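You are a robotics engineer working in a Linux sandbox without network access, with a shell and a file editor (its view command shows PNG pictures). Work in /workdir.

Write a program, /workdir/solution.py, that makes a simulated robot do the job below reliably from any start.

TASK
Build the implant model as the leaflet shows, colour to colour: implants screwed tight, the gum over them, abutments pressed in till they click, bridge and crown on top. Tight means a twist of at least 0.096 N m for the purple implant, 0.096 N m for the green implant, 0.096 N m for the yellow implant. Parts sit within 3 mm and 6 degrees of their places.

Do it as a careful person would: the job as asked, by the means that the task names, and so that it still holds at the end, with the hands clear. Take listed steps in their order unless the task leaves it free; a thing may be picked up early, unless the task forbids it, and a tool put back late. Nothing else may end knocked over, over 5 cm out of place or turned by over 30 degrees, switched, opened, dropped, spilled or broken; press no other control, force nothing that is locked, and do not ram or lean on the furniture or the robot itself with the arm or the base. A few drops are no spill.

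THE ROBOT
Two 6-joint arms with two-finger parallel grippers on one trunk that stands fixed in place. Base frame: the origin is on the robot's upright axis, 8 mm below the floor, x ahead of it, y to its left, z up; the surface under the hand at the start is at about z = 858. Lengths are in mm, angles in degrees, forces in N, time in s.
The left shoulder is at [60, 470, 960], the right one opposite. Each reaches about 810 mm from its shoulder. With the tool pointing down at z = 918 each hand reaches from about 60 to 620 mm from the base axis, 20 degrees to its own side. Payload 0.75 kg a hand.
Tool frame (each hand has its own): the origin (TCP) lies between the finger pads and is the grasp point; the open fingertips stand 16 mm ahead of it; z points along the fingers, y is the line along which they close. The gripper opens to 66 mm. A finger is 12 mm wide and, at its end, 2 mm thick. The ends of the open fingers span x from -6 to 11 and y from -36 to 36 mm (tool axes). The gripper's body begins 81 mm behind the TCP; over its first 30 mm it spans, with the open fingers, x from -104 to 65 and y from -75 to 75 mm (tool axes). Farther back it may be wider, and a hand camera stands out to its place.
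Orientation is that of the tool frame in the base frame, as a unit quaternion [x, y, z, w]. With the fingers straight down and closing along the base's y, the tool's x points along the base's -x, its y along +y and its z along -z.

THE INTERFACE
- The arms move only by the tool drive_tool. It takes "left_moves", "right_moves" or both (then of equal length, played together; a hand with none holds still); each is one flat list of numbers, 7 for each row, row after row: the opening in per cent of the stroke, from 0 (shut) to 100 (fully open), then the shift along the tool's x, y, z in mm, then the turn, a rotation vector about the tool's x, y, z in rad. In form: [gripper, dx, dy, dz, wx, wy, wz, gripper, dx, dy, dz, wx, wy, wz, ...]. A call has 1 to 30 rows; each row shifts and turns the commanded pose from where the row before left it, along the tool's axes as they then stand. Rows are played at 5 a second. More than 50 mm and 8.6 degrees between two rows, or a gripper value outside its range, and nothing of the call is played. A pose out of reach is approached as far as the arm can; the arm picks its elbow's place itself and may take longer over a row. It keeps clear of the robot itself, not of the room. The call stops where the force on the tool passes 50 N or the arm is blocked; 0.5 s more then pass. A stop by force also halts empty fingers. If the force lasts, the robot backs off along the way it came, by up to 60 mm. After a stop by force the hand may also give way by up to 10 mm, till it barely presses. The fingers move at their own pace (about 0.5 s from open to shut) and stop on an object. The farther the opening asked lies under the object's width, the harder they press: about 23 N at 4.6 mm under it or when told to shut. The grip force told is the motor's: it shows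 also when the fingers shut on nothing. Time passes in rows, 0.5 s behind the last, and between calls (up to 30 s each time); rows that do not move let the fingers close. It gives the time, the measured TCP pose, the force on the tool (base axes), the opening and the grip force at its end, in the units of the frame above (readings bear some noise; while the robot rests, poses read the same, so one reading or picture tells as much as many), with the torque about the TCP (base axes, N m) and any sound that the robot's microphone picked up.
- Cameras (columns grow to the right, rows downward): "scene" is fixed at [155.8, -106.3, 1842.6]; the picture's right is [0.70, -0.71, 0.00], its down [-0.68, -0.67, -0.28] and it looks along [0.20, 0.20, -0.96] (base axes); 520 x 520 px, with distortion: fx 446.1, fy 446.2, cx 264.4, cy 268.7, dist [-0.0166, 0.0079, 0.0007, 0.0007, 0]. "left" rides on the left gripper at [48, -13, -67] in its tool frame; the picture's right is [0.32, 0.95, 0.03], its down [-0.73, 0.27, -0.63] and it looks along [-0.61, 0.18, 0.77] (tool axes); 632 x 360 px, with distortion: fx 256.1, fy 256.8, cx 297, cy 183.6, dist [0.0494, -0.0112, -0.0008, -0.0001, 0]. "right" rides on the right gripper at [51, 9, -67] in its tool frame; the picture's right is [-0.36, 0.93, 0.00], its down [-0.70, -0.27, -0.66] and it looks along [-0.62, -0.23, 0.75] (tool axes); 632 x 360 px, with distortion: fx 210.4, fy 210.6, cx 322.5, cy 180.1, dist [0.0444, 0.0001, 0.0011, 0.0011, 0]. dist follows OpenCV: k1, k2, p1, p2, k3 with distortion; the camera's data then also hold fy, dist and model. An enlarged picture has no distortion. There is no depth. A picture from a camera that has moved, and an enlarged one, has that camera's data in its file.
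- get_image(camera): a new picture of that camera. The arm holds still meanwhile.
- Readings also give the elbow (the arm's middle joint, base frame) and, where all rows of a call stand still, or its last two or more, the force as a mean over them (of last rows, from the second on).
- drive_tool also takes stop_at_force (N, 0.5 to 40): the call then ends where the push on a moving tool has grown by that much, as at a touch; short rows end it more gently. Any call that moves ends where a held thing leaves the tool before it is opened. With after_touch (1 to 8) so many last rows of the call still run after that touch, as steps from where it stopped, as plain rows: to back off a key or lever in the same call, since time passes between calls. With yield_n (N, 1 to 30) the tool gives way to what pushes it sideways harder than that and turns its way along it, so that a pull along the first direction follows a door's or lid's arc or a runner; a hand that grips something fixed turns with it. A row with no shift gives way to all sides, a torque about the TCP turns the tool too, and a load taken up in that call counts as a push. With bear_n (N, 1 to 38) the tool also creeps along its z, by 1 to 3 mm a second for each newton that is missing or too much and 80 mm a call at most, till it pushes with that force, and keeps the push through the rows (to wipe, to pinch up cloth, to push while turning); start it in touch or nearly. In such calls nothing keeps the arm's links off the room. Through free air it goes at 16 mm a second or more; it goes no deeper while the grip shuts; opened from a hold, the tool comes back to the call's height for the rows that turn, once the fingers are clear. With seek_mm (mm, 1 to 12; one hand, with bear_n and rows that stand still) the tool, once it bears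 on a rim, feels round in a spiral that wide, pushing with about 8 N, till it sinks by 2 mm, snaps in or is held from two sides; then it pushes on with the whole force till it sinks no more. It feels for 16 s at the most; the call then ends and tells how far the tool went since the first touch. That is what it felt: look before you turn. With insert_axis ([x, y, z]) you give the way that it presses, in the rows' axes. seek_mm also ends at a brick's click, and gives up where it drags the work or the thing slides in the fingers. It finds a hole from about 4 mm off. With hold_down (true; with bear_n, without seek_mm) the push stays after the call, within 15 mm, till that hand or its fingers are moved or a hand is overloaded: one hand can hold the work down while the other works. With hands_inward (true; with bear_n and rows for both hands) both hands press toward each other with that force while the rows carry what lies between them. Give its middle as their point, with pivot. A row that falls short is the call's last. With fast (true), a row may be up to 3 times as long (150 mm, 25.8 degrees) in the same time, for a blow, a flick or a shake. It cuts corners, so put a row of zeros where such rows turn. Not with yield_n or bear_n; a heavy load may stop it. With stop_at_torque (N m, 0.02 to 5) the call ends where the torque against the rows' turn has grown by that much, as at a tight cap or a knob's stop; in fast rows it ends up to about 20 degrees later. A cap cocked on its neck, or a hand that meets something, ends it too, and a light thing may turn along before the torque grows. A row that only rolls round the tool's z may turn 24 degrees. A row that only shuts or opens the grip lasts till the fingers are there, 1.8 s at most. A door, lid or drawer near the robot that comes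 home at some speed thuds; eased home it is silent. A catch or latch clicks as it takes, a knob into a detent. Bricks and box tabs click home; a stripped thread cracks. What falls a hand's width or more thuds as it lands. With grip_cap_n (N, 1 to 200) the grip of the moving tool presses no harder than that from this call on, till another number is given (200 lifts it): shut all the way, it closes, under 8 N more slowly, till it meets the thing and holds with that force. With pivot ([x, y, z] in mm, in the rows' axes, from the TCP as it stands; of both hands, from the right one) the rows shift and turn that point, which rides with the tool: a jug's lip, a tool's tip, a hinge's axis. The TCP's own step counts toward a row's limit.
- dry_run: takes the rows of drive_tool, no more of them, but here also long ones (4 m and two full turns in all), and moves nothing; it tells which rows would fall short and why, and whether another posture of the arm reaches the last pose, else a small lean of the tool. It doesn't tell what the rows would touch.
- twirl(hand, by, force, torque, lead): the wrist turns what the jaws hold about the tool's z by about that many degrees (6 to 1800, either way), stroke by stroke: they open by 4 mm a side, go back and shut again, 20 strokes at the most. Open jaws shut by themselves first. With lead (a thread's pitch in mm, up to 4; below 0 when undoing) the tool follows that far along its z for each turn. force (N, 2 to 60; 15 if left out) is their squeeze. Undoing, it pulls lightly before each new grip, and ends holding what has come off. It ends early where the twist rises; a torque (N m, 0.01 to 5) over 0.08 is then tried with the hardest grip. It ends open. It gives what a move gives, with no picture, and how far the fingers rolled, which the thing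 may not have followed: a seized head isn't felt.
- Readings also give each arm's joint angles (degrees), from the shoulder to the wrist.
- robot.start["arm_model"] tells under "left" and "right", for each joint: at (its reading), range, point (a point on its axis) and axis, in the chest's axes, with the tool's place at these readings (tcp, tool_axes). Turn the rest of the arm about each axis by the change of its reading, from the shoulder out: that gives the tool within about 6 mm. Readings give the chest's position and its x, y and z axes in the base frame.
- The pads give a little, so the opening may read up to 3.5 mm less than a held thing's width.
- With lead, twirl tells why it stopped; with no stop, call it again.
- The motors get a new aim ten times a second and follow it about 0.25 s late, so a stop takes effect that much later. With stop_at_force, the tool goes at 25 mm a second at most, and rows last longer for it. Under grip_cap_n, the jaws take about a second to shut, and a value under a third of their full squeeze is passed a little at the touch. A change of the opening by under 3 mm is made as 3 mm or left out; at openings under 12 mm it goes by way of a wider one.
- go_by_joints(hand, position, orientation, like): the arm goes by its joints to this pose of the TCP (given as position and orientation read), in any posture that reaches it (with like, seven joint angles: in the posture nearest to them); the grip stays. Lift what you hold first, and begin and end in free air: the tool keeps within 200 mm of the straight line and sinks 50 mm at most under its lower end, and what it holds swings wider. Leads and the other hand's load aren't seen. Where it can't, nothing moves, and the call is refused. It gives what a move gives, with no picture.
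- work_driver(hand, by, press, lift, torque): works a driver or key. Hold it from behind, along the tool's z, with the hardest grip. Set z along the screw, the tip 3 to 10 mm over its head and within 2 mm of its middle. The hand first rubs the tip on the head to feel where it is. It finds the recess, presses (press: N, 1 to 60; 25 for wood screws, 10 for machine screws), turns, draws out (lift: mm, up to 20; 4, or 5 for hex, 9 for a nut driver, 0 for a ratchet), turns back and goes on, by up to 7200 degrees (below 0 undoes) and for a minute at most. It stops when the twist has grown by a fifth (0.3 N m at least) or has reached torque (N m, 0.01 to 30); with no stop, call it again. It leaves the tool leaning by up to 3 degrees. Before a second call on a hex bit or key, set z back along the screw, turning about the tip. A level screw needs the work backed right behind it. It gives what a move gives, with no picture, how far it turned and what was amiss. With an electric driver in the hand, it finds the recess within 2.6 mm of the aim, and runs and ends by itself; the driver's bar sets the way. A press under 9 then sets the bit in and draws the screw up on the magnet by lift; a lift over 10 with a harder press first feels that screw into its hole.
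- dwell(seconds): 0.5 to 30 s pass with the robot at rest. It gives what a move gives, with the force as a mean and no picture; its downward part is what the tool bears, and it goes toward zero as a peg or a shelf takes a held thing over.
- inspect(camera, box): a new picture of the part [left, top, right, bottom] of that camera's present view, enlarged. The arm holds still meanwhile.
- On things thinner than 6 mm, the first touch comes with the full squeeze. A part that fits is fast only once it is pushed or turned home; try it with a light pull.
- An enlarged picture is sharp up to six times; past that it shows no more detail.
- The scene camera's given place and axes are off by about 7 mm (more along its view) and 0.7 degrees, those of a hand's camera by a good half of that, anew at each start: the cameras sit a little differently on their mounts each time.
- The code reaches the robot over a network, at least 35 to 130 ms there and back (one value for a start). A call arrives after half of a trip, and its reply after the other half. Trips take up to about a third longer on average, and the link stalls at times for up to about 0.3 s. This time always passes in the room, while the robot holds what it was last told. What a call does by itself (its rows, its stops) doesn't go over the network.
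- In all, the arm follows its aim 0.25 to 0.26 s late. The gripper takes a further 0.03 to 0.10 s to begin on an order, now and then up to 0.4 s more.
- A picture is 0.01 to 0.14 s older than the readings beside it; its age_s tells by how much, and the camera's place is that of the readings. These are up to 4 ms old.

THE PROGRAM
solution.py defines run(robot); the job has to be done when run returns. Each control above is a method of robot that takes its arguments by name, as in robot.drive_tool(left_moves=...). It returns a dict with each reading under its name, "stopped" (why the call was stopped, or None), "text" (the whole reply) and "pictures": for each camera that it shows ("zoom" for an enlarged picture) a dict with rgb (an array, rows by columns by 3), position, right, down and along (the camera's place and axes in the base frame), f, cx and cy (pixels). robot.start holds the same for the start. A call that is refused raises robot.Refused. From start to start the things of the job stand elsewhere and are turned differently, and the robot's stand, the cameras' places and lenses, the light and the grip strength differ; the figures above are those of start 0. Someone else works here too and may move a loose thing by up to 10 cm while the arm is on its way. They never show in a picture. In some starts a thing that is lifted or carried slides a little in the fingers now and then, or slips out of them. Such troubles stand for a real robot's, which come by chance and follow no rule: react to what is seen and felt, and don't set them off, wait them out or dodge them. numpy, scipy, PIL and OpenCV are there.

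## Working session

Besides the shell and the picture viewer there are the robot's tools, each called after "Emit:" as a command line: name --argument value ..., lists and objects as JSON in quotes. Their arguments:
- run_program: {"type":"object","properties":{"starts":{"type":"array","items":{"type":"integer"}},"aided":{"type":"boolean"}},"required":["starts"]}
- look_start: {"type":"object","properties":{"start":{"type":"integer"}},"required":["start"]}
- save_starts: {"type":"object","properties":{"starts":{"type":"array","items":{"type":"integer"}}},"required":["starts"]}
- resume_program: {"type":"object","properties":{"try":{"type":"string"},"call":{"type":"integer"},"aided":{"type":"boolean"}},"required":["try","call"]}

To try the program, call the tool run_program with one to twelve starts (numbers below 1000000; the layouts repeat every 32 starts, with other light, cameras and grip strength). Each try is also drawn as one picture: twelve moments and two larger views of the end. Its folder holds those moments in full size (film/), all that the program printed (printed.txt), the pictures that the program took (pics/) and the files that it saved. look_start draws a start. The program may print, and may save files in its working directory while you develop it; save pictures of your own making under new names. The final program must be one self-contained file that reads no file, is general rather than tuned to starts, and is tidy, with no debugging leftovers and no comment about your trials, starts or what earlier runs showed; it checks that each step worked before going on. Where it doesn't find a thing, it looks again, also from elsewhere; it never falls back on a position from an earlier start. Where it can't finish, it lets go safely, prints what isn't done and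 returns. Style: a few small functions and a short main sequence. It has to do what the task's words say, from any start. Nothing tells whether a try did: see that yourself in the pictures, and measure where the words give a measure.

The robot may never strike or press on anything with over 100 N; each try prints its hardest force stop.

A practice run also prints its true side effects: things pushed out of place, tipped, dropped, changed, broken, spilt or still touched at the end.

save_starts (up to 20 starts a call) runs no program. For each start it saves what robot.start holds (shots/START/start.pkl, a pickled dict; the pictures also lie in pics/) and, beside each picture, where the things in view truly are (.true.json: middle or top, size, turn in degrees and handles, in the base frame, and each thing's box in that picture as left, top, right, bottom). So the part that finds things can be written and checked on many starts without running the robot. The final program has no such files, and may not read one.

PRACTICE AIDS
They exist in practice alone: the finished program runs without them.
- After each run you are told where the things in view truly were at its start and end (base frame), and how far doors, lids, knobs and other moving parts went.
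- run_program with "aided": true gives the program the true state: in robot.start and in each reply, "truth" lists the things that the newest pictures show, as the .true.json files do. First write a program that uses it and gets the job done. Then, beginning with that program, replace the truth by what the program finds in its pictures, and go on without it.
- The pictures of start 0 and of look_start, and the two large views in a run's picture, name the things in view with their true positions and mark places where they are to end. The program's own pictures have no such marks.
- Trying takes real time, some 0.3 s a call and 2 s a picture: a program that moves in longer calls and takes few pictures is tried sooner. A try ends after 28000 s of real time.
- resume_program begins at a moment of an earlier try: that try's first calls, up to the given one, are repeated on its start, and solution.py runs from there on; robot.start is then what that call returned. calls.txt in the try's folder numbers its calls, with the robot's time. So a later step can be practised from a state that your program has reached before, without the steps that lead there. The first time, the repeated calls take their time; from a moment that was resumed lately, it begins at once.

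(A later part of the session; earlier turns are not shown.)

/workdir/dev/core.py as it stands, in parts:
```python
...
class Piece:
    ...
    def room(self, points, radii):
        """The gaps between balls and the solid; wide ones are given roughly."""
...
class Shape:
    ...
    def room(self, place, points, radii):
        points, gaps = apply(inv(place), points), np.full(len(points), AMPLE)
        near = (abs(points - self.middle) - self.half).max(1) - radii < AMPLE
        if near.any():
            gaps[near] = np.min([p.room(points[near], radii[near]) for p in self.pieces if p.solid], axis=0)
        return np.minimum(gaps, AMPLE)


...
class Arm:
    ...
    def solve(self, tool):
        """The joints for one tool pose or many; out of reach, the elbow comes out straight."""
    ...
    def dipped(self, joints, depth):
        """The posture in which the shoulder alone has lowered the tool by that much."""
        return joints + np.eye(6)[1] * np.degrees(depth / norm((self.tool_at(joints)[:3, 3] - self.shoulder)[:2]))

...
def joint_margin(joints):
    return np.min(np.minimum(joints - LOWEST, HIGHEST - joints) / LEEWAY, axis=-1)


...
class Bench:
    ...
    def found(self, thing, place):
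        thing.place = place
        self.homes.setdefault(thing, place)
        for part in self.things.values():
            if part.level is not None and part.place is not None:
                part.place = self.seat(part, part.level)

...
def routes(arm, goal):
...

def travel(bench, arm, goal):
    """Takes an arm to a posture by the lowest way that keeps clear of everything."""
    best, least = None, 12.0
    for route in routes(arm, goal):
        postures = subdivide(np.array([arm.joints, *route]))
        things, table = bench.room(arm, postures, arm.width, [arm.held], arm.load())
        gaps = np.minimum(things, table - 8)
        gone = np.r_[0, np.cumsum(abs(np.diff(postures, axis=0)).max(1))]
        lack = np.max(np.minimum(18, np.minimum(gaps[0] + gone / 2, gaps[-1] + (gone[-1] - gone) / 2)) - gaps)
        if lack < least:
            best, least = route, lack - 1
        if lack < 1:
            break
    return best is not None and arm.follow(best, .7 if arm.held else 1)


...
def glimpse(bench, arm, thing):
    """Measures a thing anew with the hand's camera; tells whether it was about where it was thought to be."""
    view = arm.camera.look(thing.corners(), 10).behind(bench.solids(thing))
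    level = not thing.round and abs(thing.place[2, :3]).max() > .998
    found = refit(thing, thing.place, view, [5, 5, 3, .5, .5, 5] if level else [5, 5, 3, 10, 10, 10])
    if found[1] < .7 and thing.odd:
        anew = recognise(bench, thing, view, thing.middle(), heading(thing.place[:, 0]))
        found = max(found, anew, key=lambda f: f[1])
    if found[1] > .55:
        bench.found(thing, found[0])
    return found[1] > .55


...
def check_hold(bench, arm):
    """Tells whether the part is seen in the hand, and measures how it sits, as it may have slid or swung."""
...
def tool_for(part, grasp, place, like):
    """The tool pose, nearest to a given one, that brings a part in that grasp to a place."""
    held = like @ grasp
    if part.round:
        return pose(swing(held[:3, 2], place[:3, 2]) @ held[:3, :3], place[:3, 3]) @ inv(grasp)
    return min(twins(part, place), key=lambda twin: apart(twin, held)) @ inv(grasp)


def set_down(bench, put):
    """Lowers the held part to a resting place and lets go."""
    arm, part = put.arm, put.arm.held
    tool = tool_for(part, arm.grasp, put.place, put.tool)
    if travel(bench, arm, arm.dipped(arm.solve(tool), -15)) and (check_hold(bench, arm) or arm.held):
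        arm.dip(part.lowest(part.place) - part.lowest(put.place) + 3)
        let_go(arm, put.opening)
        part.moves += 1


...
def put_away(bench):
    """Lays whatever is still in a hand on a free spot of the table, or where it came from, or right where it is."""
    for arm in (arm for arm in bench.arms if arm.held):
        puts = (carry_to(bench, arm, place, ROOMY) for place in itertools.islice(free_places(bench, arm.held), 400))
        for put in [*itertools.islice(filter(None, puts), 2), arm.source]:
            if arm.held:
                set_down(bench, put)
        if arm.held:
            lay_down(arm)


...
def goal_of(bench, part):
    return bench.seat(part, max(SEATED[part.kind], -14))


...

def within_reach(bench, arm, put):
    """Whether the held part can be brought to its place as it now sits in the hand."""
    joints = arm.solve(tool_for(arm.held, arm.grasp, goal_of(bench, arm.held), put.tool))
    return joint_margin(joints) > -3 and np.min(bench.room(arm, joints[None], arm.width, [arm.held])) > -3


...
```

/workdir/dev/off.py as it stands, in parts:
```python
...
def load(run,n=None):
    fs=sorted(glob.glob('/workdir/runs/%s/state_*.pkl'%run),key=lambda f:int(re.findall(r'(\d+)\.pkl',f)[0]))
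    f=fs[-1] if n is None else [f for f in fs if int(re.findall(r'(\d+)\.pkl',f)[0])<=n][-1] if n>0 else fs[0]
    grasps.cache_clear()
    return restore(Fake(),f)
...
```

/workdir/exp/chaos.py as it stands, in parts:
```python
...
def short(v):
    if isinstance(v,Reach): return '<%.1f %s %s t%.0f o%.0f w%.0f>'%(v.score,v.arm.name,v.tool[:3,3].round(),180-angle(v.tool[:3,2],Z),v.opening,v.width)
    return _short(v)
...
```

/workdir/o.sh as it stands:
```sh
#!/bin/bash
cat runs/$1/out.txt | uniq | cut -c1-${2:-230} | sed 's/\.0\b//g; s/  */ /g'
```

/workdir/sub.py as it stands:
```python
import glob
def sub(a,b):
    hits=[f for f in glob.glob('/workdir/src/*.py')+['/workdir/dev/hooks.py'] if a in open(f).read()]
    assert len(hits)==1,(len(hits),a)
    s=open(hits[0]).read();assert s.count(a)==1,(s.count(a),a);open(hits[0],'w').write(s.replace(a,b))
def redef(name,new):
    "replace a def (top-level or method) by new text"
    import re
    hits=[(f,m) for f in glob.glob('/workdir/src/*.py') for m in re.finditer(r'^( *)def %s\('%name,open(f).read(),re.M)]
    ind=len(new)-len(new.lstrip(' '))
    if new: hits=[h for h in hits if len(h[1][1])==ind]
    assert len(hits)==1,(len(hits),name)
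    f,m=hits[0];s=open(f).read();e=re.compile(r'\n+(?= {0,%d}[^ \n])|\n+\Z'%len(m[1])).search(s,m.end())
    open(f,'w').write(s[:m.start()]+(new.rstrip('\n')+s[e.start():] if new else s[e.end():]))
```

Emit:
run_program --starts '[162,166,168,170,173,174,175,177]' --aided true

```text
start 162: the program ran to its end; ended at 1422 s after 854 calls; force stops 0; side effects: none; picture: runs/049_start162/film.png
truly, at the start (base frame, mm): gum mask middle [507.0, -304.0, 864.0], turned -167.0 degrees; single crown middle [536.0, 131.0, 873.0], turned -135.0 degrees; dental bridge middle [382.0, 352.0, 873.0], turned 172.0 degrees; purple implant middle [468.0, 100.0, 867.0], turned 51.0 degrees; green implant middle [410.0, 202.0, 868.0], turned -130.0 degrees; yellow implant middle [393.0, 298.0, 867.0], turned -26.0 degrees; green abutment middle [347.0, -272.0, 866.0], turned 147.0 degrees; yellow abutment middle [533.0, 90.0, 867.0], turned -40.0 degrees; purple abutment middle [466.0, 27.0, 866.0], turned -148.0 degrees; implant stand middle [379.0, 116.0, 874.0], turned -93.0 degrees; jawbone model middle [385.0, -45.0, 884.0], turned -102.0 degrees; abutment stand middle [387.0, -197.0, 880.0], turned -121.0 degrees; implant model leaflet middle [671.0, 106.0, 983.0], turned -97.0 degrees; end lamp lower arm middle [649.0, -173.0, 1135.0], turned to 0.0 degrees (shut -30.0, open 30.0); end lamp swivel middle [616.0, -191.0, 903.0], turned to 0.0 degrees (shut -70.0, open 70.0)
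truly, at the end (base frame, mm): gum mask middle [378.0, -42.0, 917.0], turned -98.0 degrees; single crown middle [386.0, 17.0, 942.0], turned -98.0 degrees; dental bridge middle [375.0, -61.0, 942.0], turned -99.0 degrees; purple implant middle [380.0, -22.0, 903.0], turned -114.0 degrees; green implant middle [369.0, -99.0, 903.0], turned -141.0 degrees; yellow implant middle [386.0, 16.0, 903.0], turned -127.0 degrees; yellow abutment middle [386.0, 16.0, 929.0], turned -6.0 degrees; implant stand middle [356.0, 117.0, 874.0], turned -93.0 degrees; abutment stand middle [387.0, -197.0, 880.0], turned -121.0 degrees; jawbone model middle [378.0, -41.0, 884.0], turned -98.0 degrees
truly, parts that move: end lamp lower arm turns from -30 (shut) to 30 (open) degrees: 0 at the start, 0 to 0 on the way, 0 at the end; end lamp swivel turns from -70 (shut) to 70 (open) degrees: 0 at the start, 0 to 0 on the way, 0 at the end; teaching lamp lower arm turns from -30 (shut) to 30 (open) degrees: 0 at the start, 0 to 0 on the way, 0 at the end; teaching lamp swivel turns from -70 (shut) to 70 (open) degrees: -0 at the start, -0 to -0 on the way, -0 at the end; syringe screw plunger turns from 0 (shut) to 360 (open) degrees: 0 at the start, 0 to 0 on the way, 0 at the end; syringe screw plunger turns from 0 (shut) to 360 (open) degrees: -0 at the start, -0 to -0 on the way, -0 at the end; syringe screw plunger turns from 0 (shut) to 360 (open) degrees: 0 at the start, 0 to 0 on the way, 0 at the end; syringe screw plunger turns from 0 (shut) to 360 (open) degrees: 0 at the start, 0 to 0 on the way, 0 at the end
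VERDICT OK False

start 166: the program ran to its end; ended at 1945 s after 950 calls; force stops 0; side effects: none; picture: runs/049_start166/film.png
truly, at the start (base frame, mm): gum mask middle [401.0, -402.0, 850.0], turned -24.0 degrees; single crown middle [530.0, 107.0, 859.0], turned 94.0 degrees; dental bridge middle [486.0, 244.0, 859.0], turned -126.0 degrees; purple implant middle [401.0, 4.0, 853.0], turned -68.0 degrees; green implant middle [556.0, -242.0, 854.0], turned 96.0 degrees; yellow implant middle [437.0, 135.0, 853.0], turned -22.0 degrees; green abutment middle [327.0, -247.0, 852.0], turned -145.0 degrees; yellow abutment middle [409.0, -325.0, 858.0], turned 161.0 degrees; purple abutment middle [521.0, -144.0, 853.0], turned -134.0 degrees; abutment stand middle [426.0, -292.0, 853.0], turned -92.0 degrees; jawbone model middle [439.0, -130.0, 871.0], turned -100.0 degrees; end lamp lower arm middle [691.0, -288.0, 1120.0], turned to 0.0 degrees (shut -30.0, open 30.0); teaching lamp swivel middle [796.0, 477.0, 888.0], turned to -0.0 degrees (shut -70.0, open 70.0)
truly, at the end (base frame, mm): gum mask middle [430.0, -135.0, 907.0], turned -101.0 degrees; single crown middle [442.0, -74.0, 933.0], turned -101.0 degrees; dental bridge middle [426.0, -156.0, 933.0], turned -101.0 degrees; jawbone model middle [430.0, -136.0, 871.0], turned -101.0 degrees; abutment stand middle [440.0, -271.0, 853.0], turned -93.0 degrees
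truly, parts that move: end lamp lower arm turns from -30 (shut) to 30 (open) degrees: 0 at the start, 0 to 0 on the way, 0 at the end; teaching lamp swivel turns from -70 (shut) to 70 (open) degrees: -0 at the start, -0 to -0 on the way, -0 at the end; end lamp swivel turns from -70 (shut) to 70 (open) degrees: 0 at the start, 0 to 0 on the way, 0 at the end; teaching lamp lower arm turns from -30 (shut) to 30 (open) degrees: 0 at the start, 0 to 0 on the way, 0 at the end; syringe screw plunger turns from 0 (shut) to 360 (open) degrees: 0 at the start, 0 to 0 on the way, 0 at the end; syringe screw plunger turns from 0 (shut) to 360 (open) degrees: 0 at the start, 0 to 0 on the way, 0 at the end
VERDICT OK False

start 168: the program ran to its end; ended at 1918 s after 1225 calls; force stops 0; side effects: none; picture: runs/049_start168/film.png
truly, at the start (base frame, mm): gum mask middle [597.0, -315.0, 849.0], turned -170.0 degrees; single crown middle [467.0, 213.0, 858.0], turned -25.0 degrees; dental bridge middle [561.0, 291.0, 858.0], turned -71.0 degrees; purple implant middle [405.0, 243.0, 852.0], turned 163.0 degrees; green implant middle [400.0, -18.0, 852.0], turned 162.0 degrees; yellow implant middle [423.0, -75.0, 852.0], turned 83.0 degrees; green abutment middle [634.0, -251.0, 851.0], turned -130.0 degrees; yellow abutment middle [604.0, -57.0, 856.0], turned 0.0 degrees; purple abutment middle [478.0, -205.0, 851.0], turned 133.0 degrees; abutment stand middle [534.0, -248.0, 851.0], turned -82.0 degrees; implant stand middle [486.0, 84.0, 859.0], turned -87.0 degrees; jawbone model middle [498.0, -85.0, 870.0], turned -84.0 degrees; end lamp lower arm middle [785.0, -160.0, 1119.0], turned to 0.0 degrees (shut -30.0, open 30.0);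 end lamp swivel middle [757.0, -185.0, 887.0], turned to 0.0 degrees (shut -70.0, open 70.0)
truly, at the end (base frame, mm): gum mask middle [489.0, -85.0, 906.0], turned -81.0 degrees; single crown middle [479.0, -23.0, 932.0], turned -80.0 degrees; dental bridge middle [493.0, -105.0, 932.0], turned -80.0 degrees; purple implant middle [486.0, -64.0, 890.0], turned -7.0 degrees; green implant middle [500.0, -147.0, 890.0], turned 6.0 degrees; yellow implant middle [479.0, -23.0, 890.0], turned 47.0 degrees; yellow abutment middle [479.0, -23.0, 919.0], turned 66.0 degrees
truly, parts that move: end lamp lower arm turns from -30 (shut) to 30 (open) degrees: 0 at the start, 0 to 0 on the way, 0 at the end; end lamp swivel turns from -70 (shut) to 70 (open) degrees: 0 at the start, 0 to 0 on the way, 0 at the end; teaching lamp lower arm turns from -30 (shut) to 30 (open) degrees: 0 at the start, 0 to 0 on the way, 0 at the end; syringe screw plunger turns from 0 (shut) to 360 (open) degrees: 0 at the start, 0 to 0 on the way, 0 at the end; syringe screw plunger turns from 0 (shut) to 360 (open) degrees: 0 at the start, 0 to 0 on the way, 0 at the end; syringe screw plunger turns from 0 (shut) to 360 (open) degrees: 0 at the start, 0 to 0 on the way, 0 at the end; syringe screw plunger turns from 0 (shut) to 360 (open) degrees: 0 at the start, 0 to 0 on the way, 0 at the end; syringe screw plunger turns from 0 (shut) to 360 (open) degrees: 0 at the start, 0 to 0 on the way, 0 at the end
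VERDICT OK False

start 170: the program ran to its end; ended at 1568 s after 861 calls; force stops 0; side effects: im stand a was pushed out of place; picture: runs/049_start170/film.png
truly, at the start (base frame, mm): gum mask middle [390.0, -242.0, 864.0], turned -13.0 degrees; single crown middle [433.0, 348.0, 872.0], turned 22.0 degrees; dental bridge middle [341.0, 282.0, 872.0], turned 178.0 degrees; purple implant middle [464.0, 291.0, 867.0], turned 120.0 degrees; green implant middle [451.0, 83.0, 867.0], turned 161.0 degrees; yellow implant middle [333.0, 344.0, 866.0], turned 16.0 degrees; green abutment middle [526.0, -141.0, 865.0], turned 42.0 degrees; yellow abutment middle [474.0, -226.0, 871.0], turned -95.0 degrees; purple abutment middle [415.0, -195.0, 871.0], turned 173.0 degrees; jawbone model middle [360.0, 35.0, 884.0], turned -93.0 degrees; implant stand middle [388.0, 204.0, 874.0], turned -85.0 degrees; abutment stand middle [443.0, -155.0, 866.0], turned -110.0 degrees; end lamp lower arm middle [634.0, -84.0, 1134.0], turned to 0.0 degrees (shut -30.0, open 30.0); implant model leaflet middle [612.0, 223.0, 986.0], turned -90.0 degrees; end lamp swivel middle [603.0, -105.0, 902.0], turned to 0.0 degrees (shut -70.0, open 70.0)
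truly, at the end (base frame, mm): gum mask middle [359.0, 36.0, 918.0], turned -92.0 degrees; single crown middle [361.0, 96.0, 944.0], turned -92.0 degrees; dental bridge middle [358.0, 15.0, 944.0], turned -92.0 degrees; purple implant middle [360.0, 56.0, 904.0], turned -38.0 degrees; green implant middle [356.0, -25.0, 904.0], turned -57.0 degrees; yellow implant middle [362.0, 96.0, 904.0], turned 8.0 degrees; yellow abutment middle [362.0, 96.0, 931.0], turned 49.0 degrees; purple abutment middle [360.0, 56.0, 931.0], turned -107.0 degrees; implant stand middle [324.0, 214.0, 874.0], turned -79.0 degrees; jawbone model middle [359.0, 36.0, 884.0], turned -93.0 degrees; abutment stand middle [443.0, -155.0, 866.0], turned -111.0 degrees
truly, parts that move: end lamp lower arm turns from -30 (shut) to 30 (open) degrees: 0 at the start, 0 to 0 on the way, 0 at the end; end lamp swivel turns from -70 (shut) to 70 (open) degrees: 0 at the start, 0 to 0 on the way, 0 at the end; teaching lamp lower arm turns from -30 (shut) to 30 (open) degrees: 0 at the start, 0 to 0 on the way, 0 at the end; syringe screw plunger turns from 0 (shut) to 360 (open) degrees: -0 at the start, -0 to -0 on the way, -0 at the end; syringe screw plunger turns from 0 (shut) to 360 (open) degrees: 0 at the start, 0 to 0 on the way, 0 at the end; syringe screw plunger turns from 0 (shut) to 360 (open) degrees: 0 at the start, 0 to 0 on the way, 0 at the end; syringe screw plunger turns from 0 (shut) to 360 (open) degrees: -0 at the start, -0 to -0 on the way, -0 at the end; syringe screw plunger turns from 0 (shut) to 360 (open) degrees: -0 at the start, -0 to -0 on the way, -0 at the end
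VERDICT OK False

start 173: the program ran to its end; ended at 1639 s after 974 calls; force stops 0; side effects: none; picture: runs/049_start173/film.png
truly, at the start (base frame, mm): gum mask middle [392.0, -259.0, 861.0], turned -27.0 degrees; single crown middle [431.0, 268.0, 870.0], turned -147.0 degrees; dental bridge middle [550.0, -9.0, 870.0], turned -110.0 degrees; purple implant middle [439.0, 212.0, 864.0], turned -20.0 degrees; green implant middle [543.0, 318.0, 864.0], turned 86.0 degrees; yellow implant middle [499.0, 377.0, 864.0], turned 113.0 degrees; green abutment middle [366.0, 37.0, 863.0], turned -114.0 degrees; yellow abutment middle [485.0, -220.0, 863.0], turned 96.0 degrees; purple abutment middle [543.0, -88.0, 863.0], turned 53.0 degrees; jawbone model middle [438.0, -6.0, 881.0], turned -101.0 degrees; abutment stand middle [453.0, -177.0, 864.0], turned -94.0 degrees; implant stand middle [493.0, 157.0, 877.0], turned -156.0 degrees; end lamp lower arm middle [686.0, -167.0, 1132.0], turned to 0.0 degrees (shut -30.0, open 30.0); end lamp swivel middle [651.0, -182.0, 900.0], turned to 0.0 degrees (shut -70.0, open 70.0)
truly, at the end (base frame, mm): gum mask middle [436.0, -3.0, 914.0], turned -101.0 degrees; single crown middle [447.0, 54.0, 938.0], turned -101.0 degrees; dental bridge middle [432.0, -22.0, 938.0], turned -101.0 degrees; purple implant middle [440.0, 16.0, 900.0], turned -94.0 degrees; green implant middle [425.0, -60.0, 900.0], turned -67.0 degrees; green abutment middle [425.0, -60.0, 926.0], turned -74.0 degrees; abutment stand middle [466.0, -154.0, 864.0], turned -93.0 degrees; jawbone model middle [436.0, -3.0, 881.0], turned -101.0 degrees
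truly, parts that move: end lamp lower arm turns from -30 (shut) to 30 (open) degrees: 0 at the start, 0 to 0 on the way, 0 at the end; end lamp swivel turns from -70 (shut) to 70 (open) degrees: 0 at the start, 0 to 0 on the way, 0 at the end; syringe screw plunger turns from 0 (shut) to 360 (open) degrees: 0 at the start, 0 to 0 on the way, 0 at the end; syringe screw plunger turns from 0 (shut) to 360 (open) degrees: 0 at the start, 0 to 0 on the way, 0 at the end; syringe screw plunger turns from 0 (shut) to 360 (open) degrees: 0 at the start, 0 to 0 on the way, 0 at the end; syringe screw plunger turns from 0 (shut) to 360 (open) degrees: -0 at the start, -0 to -0 on the way, -0 at the end; teaching lamp lower arm turns from -30 (shut) to 30 (open) degrees: 0 at the start, 0 to 0 on the way, 0 at the end; syringe screw plunger turns from 0 (shut) to 360 (open) degrees: 0 at the start, 0 to 0 on the way, 0 at the end
VERDICT OK False

start 174: the program ran to its end; ended at 1626 s after 983 calls; force stops 0; side effects: none; picture: runs/049_start174/film.png
truly, at the start (base frame, mm): gum mask middle [435.0, -194.0, 866.0], turned 3.0 degrees; single crown middle [359.0, 297.0, 875.0], turned -161.0 degrees; dental bridge middle [479.0, 312.0, 875.0], turned 16.0 degrees; purple implant middle [367.0, 417.0, 869.0], turned 155.0 degrees; green implant middle [542.0, 37.0, 869.0], turned 136.0 degrees; yellow implant middle [517.0, 133.0, 869.0], turned -90.0 degrees; green abutment middle [498.0, -146.0, 868.0], turned 16.0 degrees; yellow abutment middle [387.0, -163.0, 874.0], turned -122.0 degrees; purple abutment middle [540.0, -2.0, 868.0], turned -48.0 degrees; implant stand middle [416.0, 225.0, 882.0], turned 23.0 degrees; jawbone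 model middle [419.0, 64.0, 886.0], turned -84.0 degrees; abutment stand middle [432.0, -100.0, 868.0], turned -93.0 degrees; implant model leaflet middle [685.0, 209.0, 984.0], turned -90.0 degrees; end lamp lower arm middle [705.0, -18.0, 1136.0], turned to 0.0 degrees (shut -30.0, open 30.0); end lamp swivel middle [677.0, -43.0, 904.0], turned to 0.0 degrees (shut -70.0, open 70.0)
truly, at the end (base frame, mm): gum mask middle [413.0, 65.0, 920.0], turned -85.0 degrees; single crown middle [408.0, 125.0, 945.0], turned -84.0 degrees; dental bridge middle [415.0, 46.0, 945.0], turned 95.0 degrees; purple implant middle [412.0, 85.0, 905.0], turned -145.0 degrees; yellow implant middle [408.0, 125.0, 905.0], turned -107.0 degrees; green abutment middle [419.0, 6.0, 932.0], turned 76.0 degrees; yellow abutment middle [408.0, 125.0, 932.0], turned 137.0 degrees; implant stand middle [416.0, 225.0, 882.0], turned 16.0 degrees; jawbone model middle [414.0, 65.0, 886.0], turned -85.0 degrees; abutment stand middle [432.0, -100.0, 868.0], turned -93.0 degrees
truly, parts that move: end lamp lower arm turns from -30 (shut) to 30 (open) degrees: 0 at the start, 0 to 0 on the way, 0 at the end; end lamp swivel turns from -70 (shut) to 70 (open) degrees: 0 at the start, 0 to 0 on the way, 0 at the end; syringe screw plunger turns from 0 (shut) to 360 (open) degrees: 0 at the start, 0 to 0 on the way, 0 at the end; syringe screw plunger turns from 0 (shut) to 360 (open) degrees: -0 at the start, -0 to -0 on the way, -0 at the end; syringe screw plunger turns from 0 (shut) to 360 (open) degrees: 0 at the start, 0 to 0 on the way, 0 at the end; syringe screw plunger turns from 0 (shut) to 360 (open) degrees: 0 at the start, 0 to 0 on the way, 0 at the end; syringe screw plunger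 turns from 0 (shut) to 360 (open) degrees: 0 at the start, 0 to 0 on the way, 0 at the end; syringe screw plunger turns from 0 (shut) to 360 (open) degrees: -0 at the start, -0 to -0 on the way, -0 at the end
VERDICT OK False

start 175: the program ran to its end; ended at 1750 s after 1058 calls; force stops 0; side effects: none; picture: runs/049_start175/film.png
truly, at the start (base frame, mm): gum mask middle [334.0, -337.0, 854.0], turned 0.0 degrees; single crown middle [337.0, 179.0, 863.0], turned 162.0 degrees; dental bridge middle [462.0, 151.0, 863.0], turned 4.0 degrees; purple implant middle [506.0, 332.0, 857.0], turned 88.0 degrees; green implant middle [347.0, 282.0, 858.0], turned 39.0 degrees; yellow implant middle [491.0, -11.0, 857.0], turned 164.0 degrees; green abutment middle [443.0, -295.0, 856.0], turned -15.0 degrees; yellow abutment middle [504.0, -110.0, 857.0], turned 150.0 degrees; purple abutment middle [500.0, -190.0, 856.0], turned -178.0 degrees; jawbone model middle [391.0, -68.0, 874.0], turned -100.0 degrees; implant stand middle [418.0, 83.0, 864.0], turned -105.0 degrees; abutment stand middle [389.0, -238.0, 857.0], turned -86.0 degrees; end lamp lower arm middle [650.0, -210.0, 1125.0], turned to 0.0 degrees (shut -30.0, open 30.0); end lamp swivel middle [617.0, -229.0, 893.0], turned to 0.0 degrees (shut -70.0, open 70.0); implant model leaflet middle [645.0, 53.0, 976.0], turned -94.0 degrees
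truly, at the end (base frame, mm): gum mask middle [382.0, -69.0, 907.0], turned -98.0 degrees; single crown middle [391.0, -10.0, 932.0], turned -98.0 degrees; dental bridge middle [379.0, -87.0, 932.0], turned -99.0 degrees; green implant middle [373.0, -127.0, 893.0], turned 52.0 degrees; yellow implant middle [391.0, -11.0, 893.0], turned 63.0 degrees; green abutment middle [373.0, -127.0, 919.0], turned -88.0 degrees; jawbone model middle [382.0, -69.0, 874.0], turned -99.0 degrees; abutment stand middle [389.0, -238.0, 857.0], turned -86.0 degrees; implant stand middle [418.0, 81.0, 864.0], turned -105.0 degrees
truly, parts that move: end lamp lower arm turns from -30 (shut) to 30 (open) degrees: 0 at the start, 0 to 0 on the way, 0 at the end; end lamp swivel turns from -70 (shut) to 70 (open) degrees: 0 at the start, 0 to 0 on the way, 0 at the end; teaching lamp lower arm turns from -30 (shut) to 30 (open) degrees: 0 at the start, 0 to 0 on the way, 0 at the end; syringe screw plunger turns from 0 (shut) to 360 (open) degrees: 0 at the start, 0 to 0 on the way, 0 at the end; syringe screw plunger turns from 0 (shut) to 360 (open) degrees: 0 at the start, 0 to 0 on the way, 0 at the end; syringe screw plunger turns from 0 (shut) to 360 (open) degrees: -0 at the start, -0 to -0 on the way, -0 at the end; teaching lamp swivel turns from -70 (shut) to 70 (open) degrees: -0 at the start, -0 to -0 on the way, -0 at the end
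VERDICT OK False

start 177: the program ran to its end; ended at 1839 s after 978 calls; force stops 0; side effects: none; picture: runs/049_start177/film.png
truly, at the start (base frame, mm): gum mask middle [357.0, -385.0, 852.0], turned 10.0 degrees; single crown middle [489.0, 216.0, 861.0], turned 146.0 degrees; dental bridge middle [405.0, 106.0, 861.0], turned 2.0 degrees; purple implant middle [530.0, 146.0, 855.0], turned 40.0 degrees; green implant middle [512.0, -60.0, 855.0], turned -169.0 degrees; yellow implant middle [523.0, 87.0, 855.0], turned 122.0 degrees; green abutment middle [302.0, -348.0, 854.0], turned -128.0 degrees; yellow abutment middle [280.0, -171.0, 854.0], turned 157.0 degrees; purple abutment middle [467.0, -371.0, 854.0], turned -138.0 degrees; abutment stand middle [382.0, -293.0, 854.0], turned -98.0 degrees; end lamp lower arm middle [650.0, -281.0, 1123.0], turned to 0.0 degrees (shut -30.0, open 30.0); end lamp swivel middle [617.0, -298.0, 891.0], turned to 0.0 degrees (shut -70.0, open 70.0); teaching lamp lower arm middle [788.0, 502.0, 1107.0], turned to 0.0 degrees (shut -30.0, open 30.0); teaching lamp swivel middle [732.0, 487.0, 891.0], turned to -0.0 degrees (shut -70.0, open 70.0); jawbone model middle [397.0, -135.0, 872.0], turned -104.0 degrees
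truly, at the end (base frame, mm): gum mask middle [396.0, -135.0, 905.0], turned -103.0 degrees; single crown middle [410.0, -78.0, 929.0], turned 77.0 degrees; dental bridge middle [391.0, -154.0, 929.0], turned 76.0 degrees; purple implant middle [401.0, -116.0, 891.0], turned -26.0 degrees; yellow implant middle [410.0, -78.0, 891.0], turned -35.0 degrees; jawbone model middle [396.0, -135.0, 872.0], turned -104.0 degrees; abutment stand middle [382.0, -293.0, 854.0], turned -98.0 degrees; implant stand middle [423.0, 25.0, 868.0], turned -87.0 degrees
truly, parts that move: end lamp lower arm turns from -30 (shut) to 30 (open) degrees: 0 at the start, 0 to 0 on the way, 0 at the end; end lamp swivel turns from -70 (shut) to 70 (open) degrees: 0 at the start, 0 to 0 on the way, 0 at the end; teaching lamp lower arm turns from -30 (shut) to 30 (open) degrees: 0 at the start, 0 to 0 on the way, 0 at the end; teaching lamp swivel turns from -70 (shut) to 70 (open) degrees: -0 at the start, -0 to -0 on the way, -0 at the end; syringe screw plunger turns from 0 (shut) to 360 (open) degrees: 0 at the start, 0 to 0 on the way, 0 at the end; syringe screw plunger turns from 0 (shut) to 360 (open) degrees: 0 at the start, 0 to 0 on the way, 0 at the end; syringe screw plunger turns from 0 (shut) to 360 (open) degrees: 0 at the start, 0 to 0 on the way, 0 at the end; end lamp upper arm turns from -35 (shut) to 35 (open) degrees: 0 at the start, 0 to 0 on the way, 0 at the end
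VERDICT OK False
```

```bash
cd /workdir; for s in 162 166 168 170 173 174 175 177; do echo "== $s"; ./o.sh 049_start$s 130 | grep -A1 -e examined -e CHAOS | grep -e ' = ' -e CHAOS | cut -c1-120; done; ./o.sh 049_start170 210 | grep -n -e "tall stand" -e "mount(" -e "False" | head -30
```

```text
== 162
 CHAOS drop crown 799 play row 6 of 24
 = crown [530.8 70.3 857.3] t1.1/158 h-98.4 | err [ 1. 0.4 -7.4] true [527, 72, 873] 0 -99
== 166
 CHAOS drop bridge 617 play row 1 of 30
 = bridge [476.6 226.7 843.2] t0.4/62 h59.2 | err [-2.4 0.1 -9. ] true [486, 222, 859] 0 -121
 = bridge [440.5 148.2 843.5] t1/114 h30.4 | err [-1.7 -0.3 -8.8] true [449, 144, 859] 0 30
 = bridge [ 424.3 -363.1 843.1] t2.3/-125 h151.8 | err [ 1.8 -0.3 -9.2] true [429, -368, 859] 0 151
 CHAOS drop crown 785 play row 8 of 27
 = crown [623.9 200.5 867.9] t94.9/154 h-118.6 | err [-2.1 0.4 -5.6] true [618, 202, 863] 89 -110
 = crown [624.5 200.2 867.6] t95/153 h-119.7 | err [-1.4 0.4 -5.8] true [618, 202, 863] 89 -110
 = crown [623.8 200.1 869.3] t96.9/153 h-120 | err [-2. 0.2 -4.7] true [618, 202, 863] 89 -110
 = crown [499.6 142.3 845.2] t3.2/82 h17.1 | err [-1.7 4.9 -6.6] true [508, 133, 859] 0 15
== 168
 CHAOS drop crown 1161 play row 1 of 30
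 = crown [494.4 190.4 841.3] t2.5/-103 h-5.1 | err [ 0.9 -2.6 -9.6] true [493, 196, 858] 0 -6
== 170
 CHAOS drop bridge 637 play row 5 of 30
 = bridge [354.8 261.6 858.7] t1.6/103 h7.4 | err [-0.4 0.3 -6.5] true [355, 261, 872] 0 -173
 CHAOS drop crown 707 play row 7 of 20
 = crown [504.7 207.8 882.1] t99.4/105 h-165 | err [ 0.1 -4. -3.1] true [501, 226, 874] 102 13
 = crown [504.4 209.8 882.3] t103.5/103 h-167.2 | err [ 0.4 -2.1 -4. ] true [501, 226, 874] 102 13
 = crown [505.2 201. 858.9] t0.6/171 h-163.8 | err [-0.5 -0.9 -5.8] true [506, 201, 872] 0 16
== 173
 CHAOS drop bridge 745 play row 3 of 15
 = bridge [505.4 -3.5 854.5] t0.4/61 h88.6 | err [ 0.2 0.1 -6.9] true [509, -4, 870] 0 -92
 = bridge [ 483.8 -240.4 853.5] t2.2/47 h150.5 | err [ 1.9 -0.5 -8. ] true [486, -240, 870] 0 150
 CHAOS drop crown 855 play row 5 of 26
 = crown [467.5 271.9 886.3] t162.1/-149 h34 | err [ 0.2 -1.1 -4.5] true [467, 269, 869] 161 31
 = crown [481. 233.2 870.4] t81/68 h64.8 | err [-0.7 0.8 -5.4] true [491, 245, 871] 83 68
== 174
 CHAOS drop bridge 812 play row 2 of 27
 = bridge [494.1 298.3 861.4] t0.6/-45 h31.7 | err [ 2.2 -0.9 -7.4] true [488, 301, 875] 0 32
 CHAOS drop crown 877 play row 8 of 30
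 = crown [507.1 330.1 894.5] t158.2/31 h-153.1 | err [ 2.1 -0.2 -2.4] true [506, 335, 874] 161 -155
 = crown [428.2 325.8 876.3] t76.6/35 h41.2 | err [-0.3 -0.8 -4.5] true [437, 337, 876] 83 35
== 175
 CHAOS drop crown 957 play row 4 of 30
 = crown [395.6 183.3 845.6] t2.4/-66 h23.4 | err [ 1.6 -1.8 -10.7] true [393, 184, 863] 0 -155
 = crown [413.1 171.9 846.3] t4.8/145 h48.1 | err [ 0.3 0.3 -9.3] true [411, 172, 863] 0 -129
== 177
 CHAOS drop bridge 753 play row 0 of 30
 = bridge [388.7 110. 846.3] t0.2/-27 h-0.7 | err [-0.8 0.5 -7.8] true [392, 111, 861] 0 -1
 = bridge [405.3 -23.6 895.9] t84.3/46 h138.3 | err [ 0.2 -0.2 -6.8] true [418, -11, 896] 85 138
 = bridge [ 367.3 -397.1 845.3] t2.2/-78 h23 | err [-1.4 -1.4 -8.4] true [371, -395, 861] 0 -157
 CHAOS drop crown 915 play row 5 of 14
 = crown [519.8 148.5 847.2] t1.9/63 h-46.7 | err [ 0.8 1.2 -6.1] true [522, 149, 861] 0 133
1:[63 97s] search(left lamp scene ()) -> False
2:[66 105s] search(left lamp left ()) -> False
3:[69 107s] search(left lamp left ()) -> False
10: = tall stand [387.6 204.9 859. ] t0.3/165 h-175.4 | err [-0.9 -0.6 0.4] true [388, 204, 874] 0 -85
20:[90 114s] mount(yellow implant)
39:[214 328s] mount(purple implant)
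58:[337 528s] mount(green implant)
77:[458 732s] mount(gum)
91:[485 768s] mount(yellow abutment)
111:[535 855s] mount(purple abutment)
132:[588 956s] mount(green abutment)
145:[621 1010s] mount(bridge)
153: [639 1043s] check_hold(left) -> False
155: insert -> False
171:[690 1153s] mount(crown)
179: [709 1182s] check_hold(left) -> False
181: insert -> False
187: [745 1272s] plan_aside(tall stand crown) -> (<-0 left [391. 205. 895.] t0 o60 w46> <-0 left [378. 213. 895.] t0 o54 w46>)
188: [747 1283s] plan_aside(tall stand crown) -> (<2 left [392. 204. 894.] t0 o60 w46> <2 left [379. 211. 894.] t0 o54 w46>)
205: [798 1427s] travel(left [ -46.3 42.1 113.8 84.2 101.4 -158.4]) -> False
269:VERDICT OK False
```

```bash
cd /workdir; ./o.sh 049_start170 200 | sed -n '182,222p'; awk '$1>=745 && $1<=822' runs/049_start170/moves.txt | grep -v settle | cut -c1-150; cd dev; python - <<'EOF'
from off import *
for f in sorted(glob.glob('/workdir/runs/049_start170/state_*'),key=lambda f:int(f.split('_')[-1][:-4])):
    n=int(f.split('_')[-1][:-4]);print(n,short(load('049_start170',n).things['tall stand'].place))
EOF
```

```text
 = crown [492.1 222.7 892.6] t144.3/15 h111.6 | err [ 0.5 -1.8 -2.9] true [501, 226, 874] 102 13
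SNAPSHOT 723
 [745] examined
 = crown [504.7 207.8 882.1] t99.4/105 h-165 | err [ 0.1 -4. -3.1] true [501, 226, 874] 102 13
 [745] plan [504.7 207.8 882.1] t99.4/105 h-165 (<-13.9 left [500. 226. 886.] t1 o43 w36> <-5.3 left [455. 120. 883.] t10 o50 w36>) stage 7.7s
 [745 1272s] plan_aside(tall stand crown) -> (<-0 left [391. 205. 895.] t0 o60 w46> <-0 left [378. 213. 895.] t0 o54 w46>)
 [747 1283s] plan_aside(tall stand crown) -> (<2 left [392. 204. 894.] t0 o60 w46> <2 left [379. 211. 894.] t0 o54 w46>)
 [753] grasp [ 2.1 -0. 35.1] t180/168 h-0 45.8
 [753 1291s] set_down(<2 left [379. 211. 894.] t0 o54 w46>)
 [754] grasp [ 2.1 -0. 35.1] t180/168 h-0 45.8
 = crown [504.7 207.8 882.1] t99.4/105 h-165 | err [ 0.1 -4. -3.1] true [501, 226, 874] 102 13
SNAPSHOT 762
 [784] examined
 = crown [504.4 209.8 882.3] t103.5/103 h-167.2 | err [ 0.4 -2.1 -4. ] true [501, 226, 874] 102 13
 [784] plan [504.4 209.8 882.3] t103.5/103 h-167.2 (<-8.8 left [499. 222. 885.] t13 o48 w36> <-5.3 left [460. 114. 882.] t0 o50 w36>) stage 13.8s
 [784] plan [504.4 209.8 882.3] t103.5/103 h-167.2 (<-8.8 left [499. 222. 885.] t13 o48 w36> <-5.3 left [460. 114. 882.] t0 o50 w36>) stage 11.2s
 [786] plan [505.7 209.6 881.2] t98/104 h-165.4 (<-9.8 left [500. 231. 881.] t48 o43 w36> <-6.5 left [480. 330. 880.] t50 o50 w36>) stage 1.8s
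 [788] plan [503. 226.4 889.1] t171.2/-161 h104.1 (<-13.4 left [499. 232. 876.] t41 o43 w36> <-9.2 left [434. 372. 882.] t50 o50 w36>) stage 3.3s
 [796] grasp [ 7.5 -2.7 -5.9] t14.1/54 h-179.5 35.2
 [796] hold 0.71 [ 9. 0. 3. 1. 49. 1.]
 [796 1420s] set_down(<-9.2 left [434. 372. 882.] t50 o50 w36>)
 <797 drive_tool> stopped in row 25 (left hand): the arm was blocked (hand on something outside); the commanded pose is now the measured one 
 <798 go_by_joints> the left wrist leant on something, up to 12 N | hardest press of base, trunk or arm so far: 54 N
 [798 1427s] travel(left [ -46.3 42.1 113.8 84.2 101.4 -158.4]) -> False
 [798 1427s] set_down(<-13.4 left [499. 232. 876.] t41 o43 w36>)
 <799 drive_tool> hardest press of base, trunk or arm so far: 54 N
 [800] grasp [ 7.3 -2.6 -5.9] t14.2/52 h-179.5 35.2
 <801 drive_tool> hardest press of base, trunk or arm so far: 54 N
 <802 drive_tool> hardest press of base, trunk or arm so far: 54 N
 <803 drive_tool> hardest press of base, trunk or arm so far: 54 N
 <804 drive_tool> hardest press of base, trunk or arm so far: 54 N
 <805 go_by_joints> hardest press of base, trunk or arm so far: 54 N
 = crown [504.6 201.9 858.5] t0.2/15 h-168.3 | err [-0.9 0. -6.2] true [506, 201, 872] 0 16
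SNAPSHOT 810
 <811 drive_tool> hardest press of base, trunk or arm so far: 54 N
 <814 drive_tool> hardest press of base, trunk or arm so far: 54 N
 <815 drive_tool> hardest press of base, trunk or arm so far: 54 N
 <818 drive_tool> hardest press of base, trunk or arm so far: 54 N
 <821 drive_tool> hardest press of base, trunk or arm so far: 54 N
 <824 drive_tool> hardest press of base, trunk or arm so far: 54 N
 <825 drive_tool> hardest press of base, trunk or arm so far: 54 N
745 park examine l [85.0, 173.8, 1074.5] [ 84.5 -11.7 100.1   1.   91.7  -1. ] 66.0 F [0.6, 1.1, -3.0] [-0.27, -0.12, -0.01]
746 follow travel l [389.5, 204.1, 930.8] [38.6 16.1 93.6  0.8 70.1 42.9] 60.1 F [-10.6, 7.0, -0.2] [0.15, 0.23, 0.01]
748 follow travel l [390.4, 203.7, 916.8] [38.5 17.2 94.9  0.8 67.7 41.9] 60.1 F [1.7, -2.1, 5.1] [0.16, 0.21, -0.02]
749 follow nudge l [393.3, 201.6, 917.8] [38.5 16.1 96.4  0.8 64.6 41.8] 60.1 F [11.4, -9.5, -1.2] [0.13, 0.21, 0.01]
750 follow descend l [391.7, 203.2, 896.3] [38.5 19.  96.4  0.8 64.4 41.8] 60.1 F [0.8, -1.2, 3.7] [0.16, 0.21, 0.03]
752 grip take_up l [390.1, 204.0, 891.4] [38.5 19.  97.4  0.9 63.4 41.6] 45.8 F [7.3, -5.5, 0.8] [-0.04, 0.27, 0.0]
753 follow rise l [389.2, 204.5, 899.8] [38.5 18.3 96.6  0.9 65.1 41.7] 45.8 F [0.7, 0.1, -10.9] [-0.21, -0.21, -0.01]
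754 follow travel l [379.4, 210.0, 904.6] [ 38.7  14.8 100.9   1.   62.1  41.9] 45.8 F [11.6, -9.1, -3.1] [0.25, 0.17, -0.06]
755 follow dip l [377.4, 211.3, 891.4] [ 38.8  16.6 101.2   1.   61.9  41.9] 45.8 F [-4.0, 2.9, 3.8] [0.24, 0.34, 0.03]
756 grip let_go l [377.2, 212.0, 891.3] [ 38.8  16.6 101.2   0.8  62.1  42. ] 53.7 F [-5.0, 2.9, -2.9] [-0.23, -0.17, 0.05]
757 follow dip l [380.8, 209.9, 930.0] [ 38.7  11.2 101.1   0.8  62.3  41.7] 53.7 F [0.2, -0.6, -7.6] [-0.14, -0.22, 0.02]
758 follow travel l [84.4, 173.5, 1076.2] [ 84.5 -11.7  99.8   1.2  91.8  -0.9] 53.7 F [0.9, -1.6, -5.9] [-0.26, -0.09, 0.04]
759 park refresh l [84.9, 173.0, 1076.3] [ 84.5 -11.8  99.8   1.   91.7  -0.9] 53.7 F [0.9, -8.9, 5.5] [0.29, 0.1, -0.02]
763 follow travel l [504.1, 365.1, 998.3] [ -9.1  13.9 104.9  68.4  69.2 104.2] 65.8 F [1.3, -0.7, 2.5] [0.02, 0.08, -0.23]
766 follow travel l [488.6, 351.0, 982.9] [  28.2   -1.3  131.7 -109.7   31.4    4.8] 65.8 F [10.9, -6.0, -3.3] [0.0, -0.11, 0.24]
767 follow travel l [441.5, 252.3, 926.2] [  35.8    3.5  136.8 -144.6   23.8  -14.9] 65.8 F [-0.6, -1.1, 4.1] [-0.02, -0.17, 0.16]
770 follow travel l [475.7, 199.2, 995.7] [ 38.6  42.2  40.  -14.8 111.8  -6.7] 65.8 F [-19.9, 16.7, -7.8] [-0.11, -0.24, -0.04]
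773 follow travel l [471.4, 262.1, 999.7] [  25.8    0.7  107.8    3.9   37.  -164.1] 65.8 F [11.4, -6.3, 1.4] [0.18, 0.21, -0.03]
776 follow travel l [456.6, 191.4, 975.9] [ 42.2  14.3  91.1 -20.8  58.  136.7] 65.8 F [-9.0, 9.9, -3.0] [-0.2, -0.06, -0.07]
777 follow travel l [456.2, 190.6, 975.7] [ 42.4  14.4  90.9 -21.   58.3 140. ] 65.8 F [-7.7, 8.3, -0.9] [-0.01, 0.01, -0.03]
780 follow travel l [456.2, 273.3, 942.9] [ 18.9   1.  132.8 118.   19.1  55.8] 65.8 F [10.8, -3.7, -3.5] [-0.12, -0.06, -0.21]
783 follow travel l [84.9, 175.3, 1075.7] [ 84.5 -12.1 100.2   0.9  91.8  -0.6] 65.8 F [0.3, -0.7, -7.7] [-0.27, 0.08, 0.03]
784 park examine l [84.9, 175.5, 1075.7] [ 84.5 -12.1 100.2   0.9  91.9  -0.8] 65.8 F [0.4, 0.4, -0.9] [0.23, -0.06, -0.02]
785 follow travel l [499.3, 222.1, 922.3] [ 25.   26.2  80.6  12.4  64.9 -56.6] 47.7 F [-12.6, 4.4, 0.6] [0.19, 0.24, -0.05]
787 follow travel l [501.6, 234.4, 915.1] [ 13.2  20.6 104.4  63.4  46.   74.7] 42.7 F [-1.9, 0.0, 3.7] [0.16, -0.2, 0.15]
789 follow travel l [500.5, 234.1, 898.3] [ 15.5  21.5 102.9  53.6  43.1  82.3] 42.7 F [-11.1, 4.4, 1.0] [-0.13, 0.16, -0.17]
791 follow descend l [503.9, 233.6, 880.2] [ 15.5  24.  102.8  55.3  41.7  79.2] 42.7 F [-5.1, 1.1, 7.4] [-0.05, -0.02, -0.06]
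794 grip take_up l [500.7, 233.8, 874.4] [ 15.5  24.2 104.   57.1  40.8  77.9] 35.2 F [-1.3, 1.2, 0.3] [0.0, 0.22, -0.24]
795 follow rise l [501.1, 234.0, 912.7] [ 15.5  20.1 101.9  51.5  44.4  85.5] 35.2 F [-1.1, -0.6, -8.5] [-0.02, -0.19, 0.2]
797 follow travel l [434.2, 375.2, 938.8] [ 44.3  33.5 112.5 -79.8 100.4 155.3] 35.2 F [0.0, -1.3, 1.2] [0.42, -0.33, -0.02]
798 follow travel l [433.5, 375.6, 938.2] [ 44.3  33.4 112.5 -79.4 100.2 155. ] 35.2 F [-0.7, 0.8, -3.3] [0.13, -0.12, -0.05]
799 follow travel l [501.7, 230.9, 901.1] [ 30.7  33.6  71.3  -6.   76.1 136.9] 35.2 F [-8.2, 4.4, 1.0] [0.17, 0.27, 0.01]
801 follow dip l [500.6, 231.6, 885.5] [ 30.7  35.4  71.2  -6.   76.  136.9] 35.2 F [-7.8, 5.0, 5.7] [-0.19, -0.19, -0.02]
802 grip let_go l [500.6, 231.6, 885.5] [ 30.7  35.4  71.2  -6.   76.1 136.9] 43.1 F [4.6, -1.8, 1.3] [0.13, 0.21, 0.07]
803 follow dip l [504.4, 229.2, 925.1] [ 30.8  30.9  71.2  -6.   76.1 136.9] 43.1 F [7.4, -5.4, -4.2] [-0.13, -0.06, 0.01]
804 follow travel l [83.8, 174.8, 1074.3] [ 84.4 -11.7 100.1   1.4  92.   -0.7] 43.1 F [1.1, -11.2, 4.0] [-0.17, -0.08, 0.02]
805 park refresh l [83.7, 175.0, 1074.2] [ 84.5 -11.7 100.2   1.4  91.9  -1. ] 43.1 F [0.0, -4.2, 0.7] [0.31, -0.02, 0.0]
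811 follow travel l [507.5, 343.3, 996.9] [ -5.9  14.  105.1  70.   66.3 104.1] 66.0 F [-0.9, 1.1, 4.2] [0.04, 0.03, -0.26]
814 follow travel l [475.2, 386.6, 979.1] [ 27.1  -3.3 132.9 -96.9  35.5 -20.7] 66.0 F [11.1, -6.2, -2.9] [0.04, -0.07, 0.28]
815 follow travel l [400.8, 236.1, 951.2] [  38.9   -4.3  142.9 -156.9   24.1  -66.1] 66.0 F [7.9, -8.4, -5.6] [-0.18, -0.17, 0.16]
818 follow travel l [493.1, 191.6, 967.3] [ 36.1  44.1  40.7  -9.1 105.7 -15.6] 66.0 F [-19.3, 15.2, -6.1] [-0.09, -0.26, -0.06]
821 follow travel l [478.0, 223.9, 966.3] [  31.7    8.2  103.9   -4.8   36.2 -157.7] 66.0 F [12.3, -8.5, -0.1] [0.13, 0.22, 0.07]
93 [387.6 204.9 859. ] t0.3/165 h-175.4
219 [387.6 204.9 859. ] t0.3/165 h-175.4
342 [387.6 204.9 859. ] t0.3/165 h-175.4
463 [387.6 204.9 859. ] t0.3/165 h-175.4
491 [387.6 204.9 859. ] t0.3/165 h-175.4
511 [387.6 204.9 859. ] t0.3/165 h-175.4
540 [387.6 204.9 859. ] t0.3/165 h-175.4
566 [387.6 204.9 859. ] t0.3/165 h-175.4
593 [387.6 204.9 859. ] t0.3/165 h-175.4
626 [387.6 204.9 859. ] t0.3/165 h-175.4
645 [387.6 204.9 859. ] t0.3/165 h-175.4
695 [387.6 204.9 859. ] t0.3/165 h-175.4
723 [387.6 204.9 859. ] t0.3/165 h-175.4
762 [376.  211.2 858.3] t0.5/149 h-176.4
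810 [324.5 214.9 858.7] t0.1/-174 h-168.8
```

```bash
cd /workdir; python - <<'EOF'
from sub import *
sub("    if found[1] < .7 and thing.odd:","    if found[1] < (.7 if thing.round else .55) and thing.odd:")
sub('''def travel(bench, arm, goal):
    """Takes an arm to a posture by the lowest way that keeps clear of everything."""
    best, least = None, 12.0
    for route in routes(arm, goal):
''','''def attainable(bench, arm, joints, overlap):
    """Whether the arm and its load can take a posture, reaching no farther than `overlap` into anything."""
    gaps = bench.room(arm, joints[None], arm.width, [arm.held])
    return joint_margin(joints) > -overlap and np.min(gaps) > -overlap


def travel(bench, arm, goal):
    """Takes an arm to a posture by the lowest way that keeps clear of everything."""
    if not attainable(bench, arm, goal, 6):
        return False
    best, least = None, 12.0
    for route in routes(arm, goal):
''')
sub("Whether the arm and its load can take a posture, reaching no farther than `overlap` into anything.","Whether a posture passes the joints' limits, and reaches into things, by less than the overlap.")
redef('within_reach','''def within_reach(bench, arm, put):
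    """Whether the held part can be brought to its place as it now sits in the hand."""
    return attainable(bench, arm, arm.solve(tool_for(arm.held, arm.grasp, goal_of(bench, arm.held), put.tool)), 3)
''')
sub('''    if travel(bench, arm, arm.dipped(arm.solve(tool), -15)) and (check_hold(bench, arm) or arm.held):
''','''    arrived = attainable(bench, arm, joints, 6) and travel(bench, arm, arm.dipped(joints, -15))
    if arrived and (check_hold(bench, arm) or arm.held):
''')
sub('''    tool = tool_for(part, arm.grasp, put.place, put.tool)
    arrived''','''    joints = arm.solve(tool_for(part, arm.grasp, put.place, put.tool))
    arrived''')
sub("[*itertools.islice(filter(None, puts), 2), arm.source]",'[*itertools.islice(filter(None, puts), 0 if arm.held.kind == "stand" else 2), arm.source]')
EOF
awk 'length>120' src/*.py; grep -l "leant on\|hardest press" runs/04[0-9]*/out.txt runs/039*/out.txt
```

```text
runs/049_start170/out.txt
```

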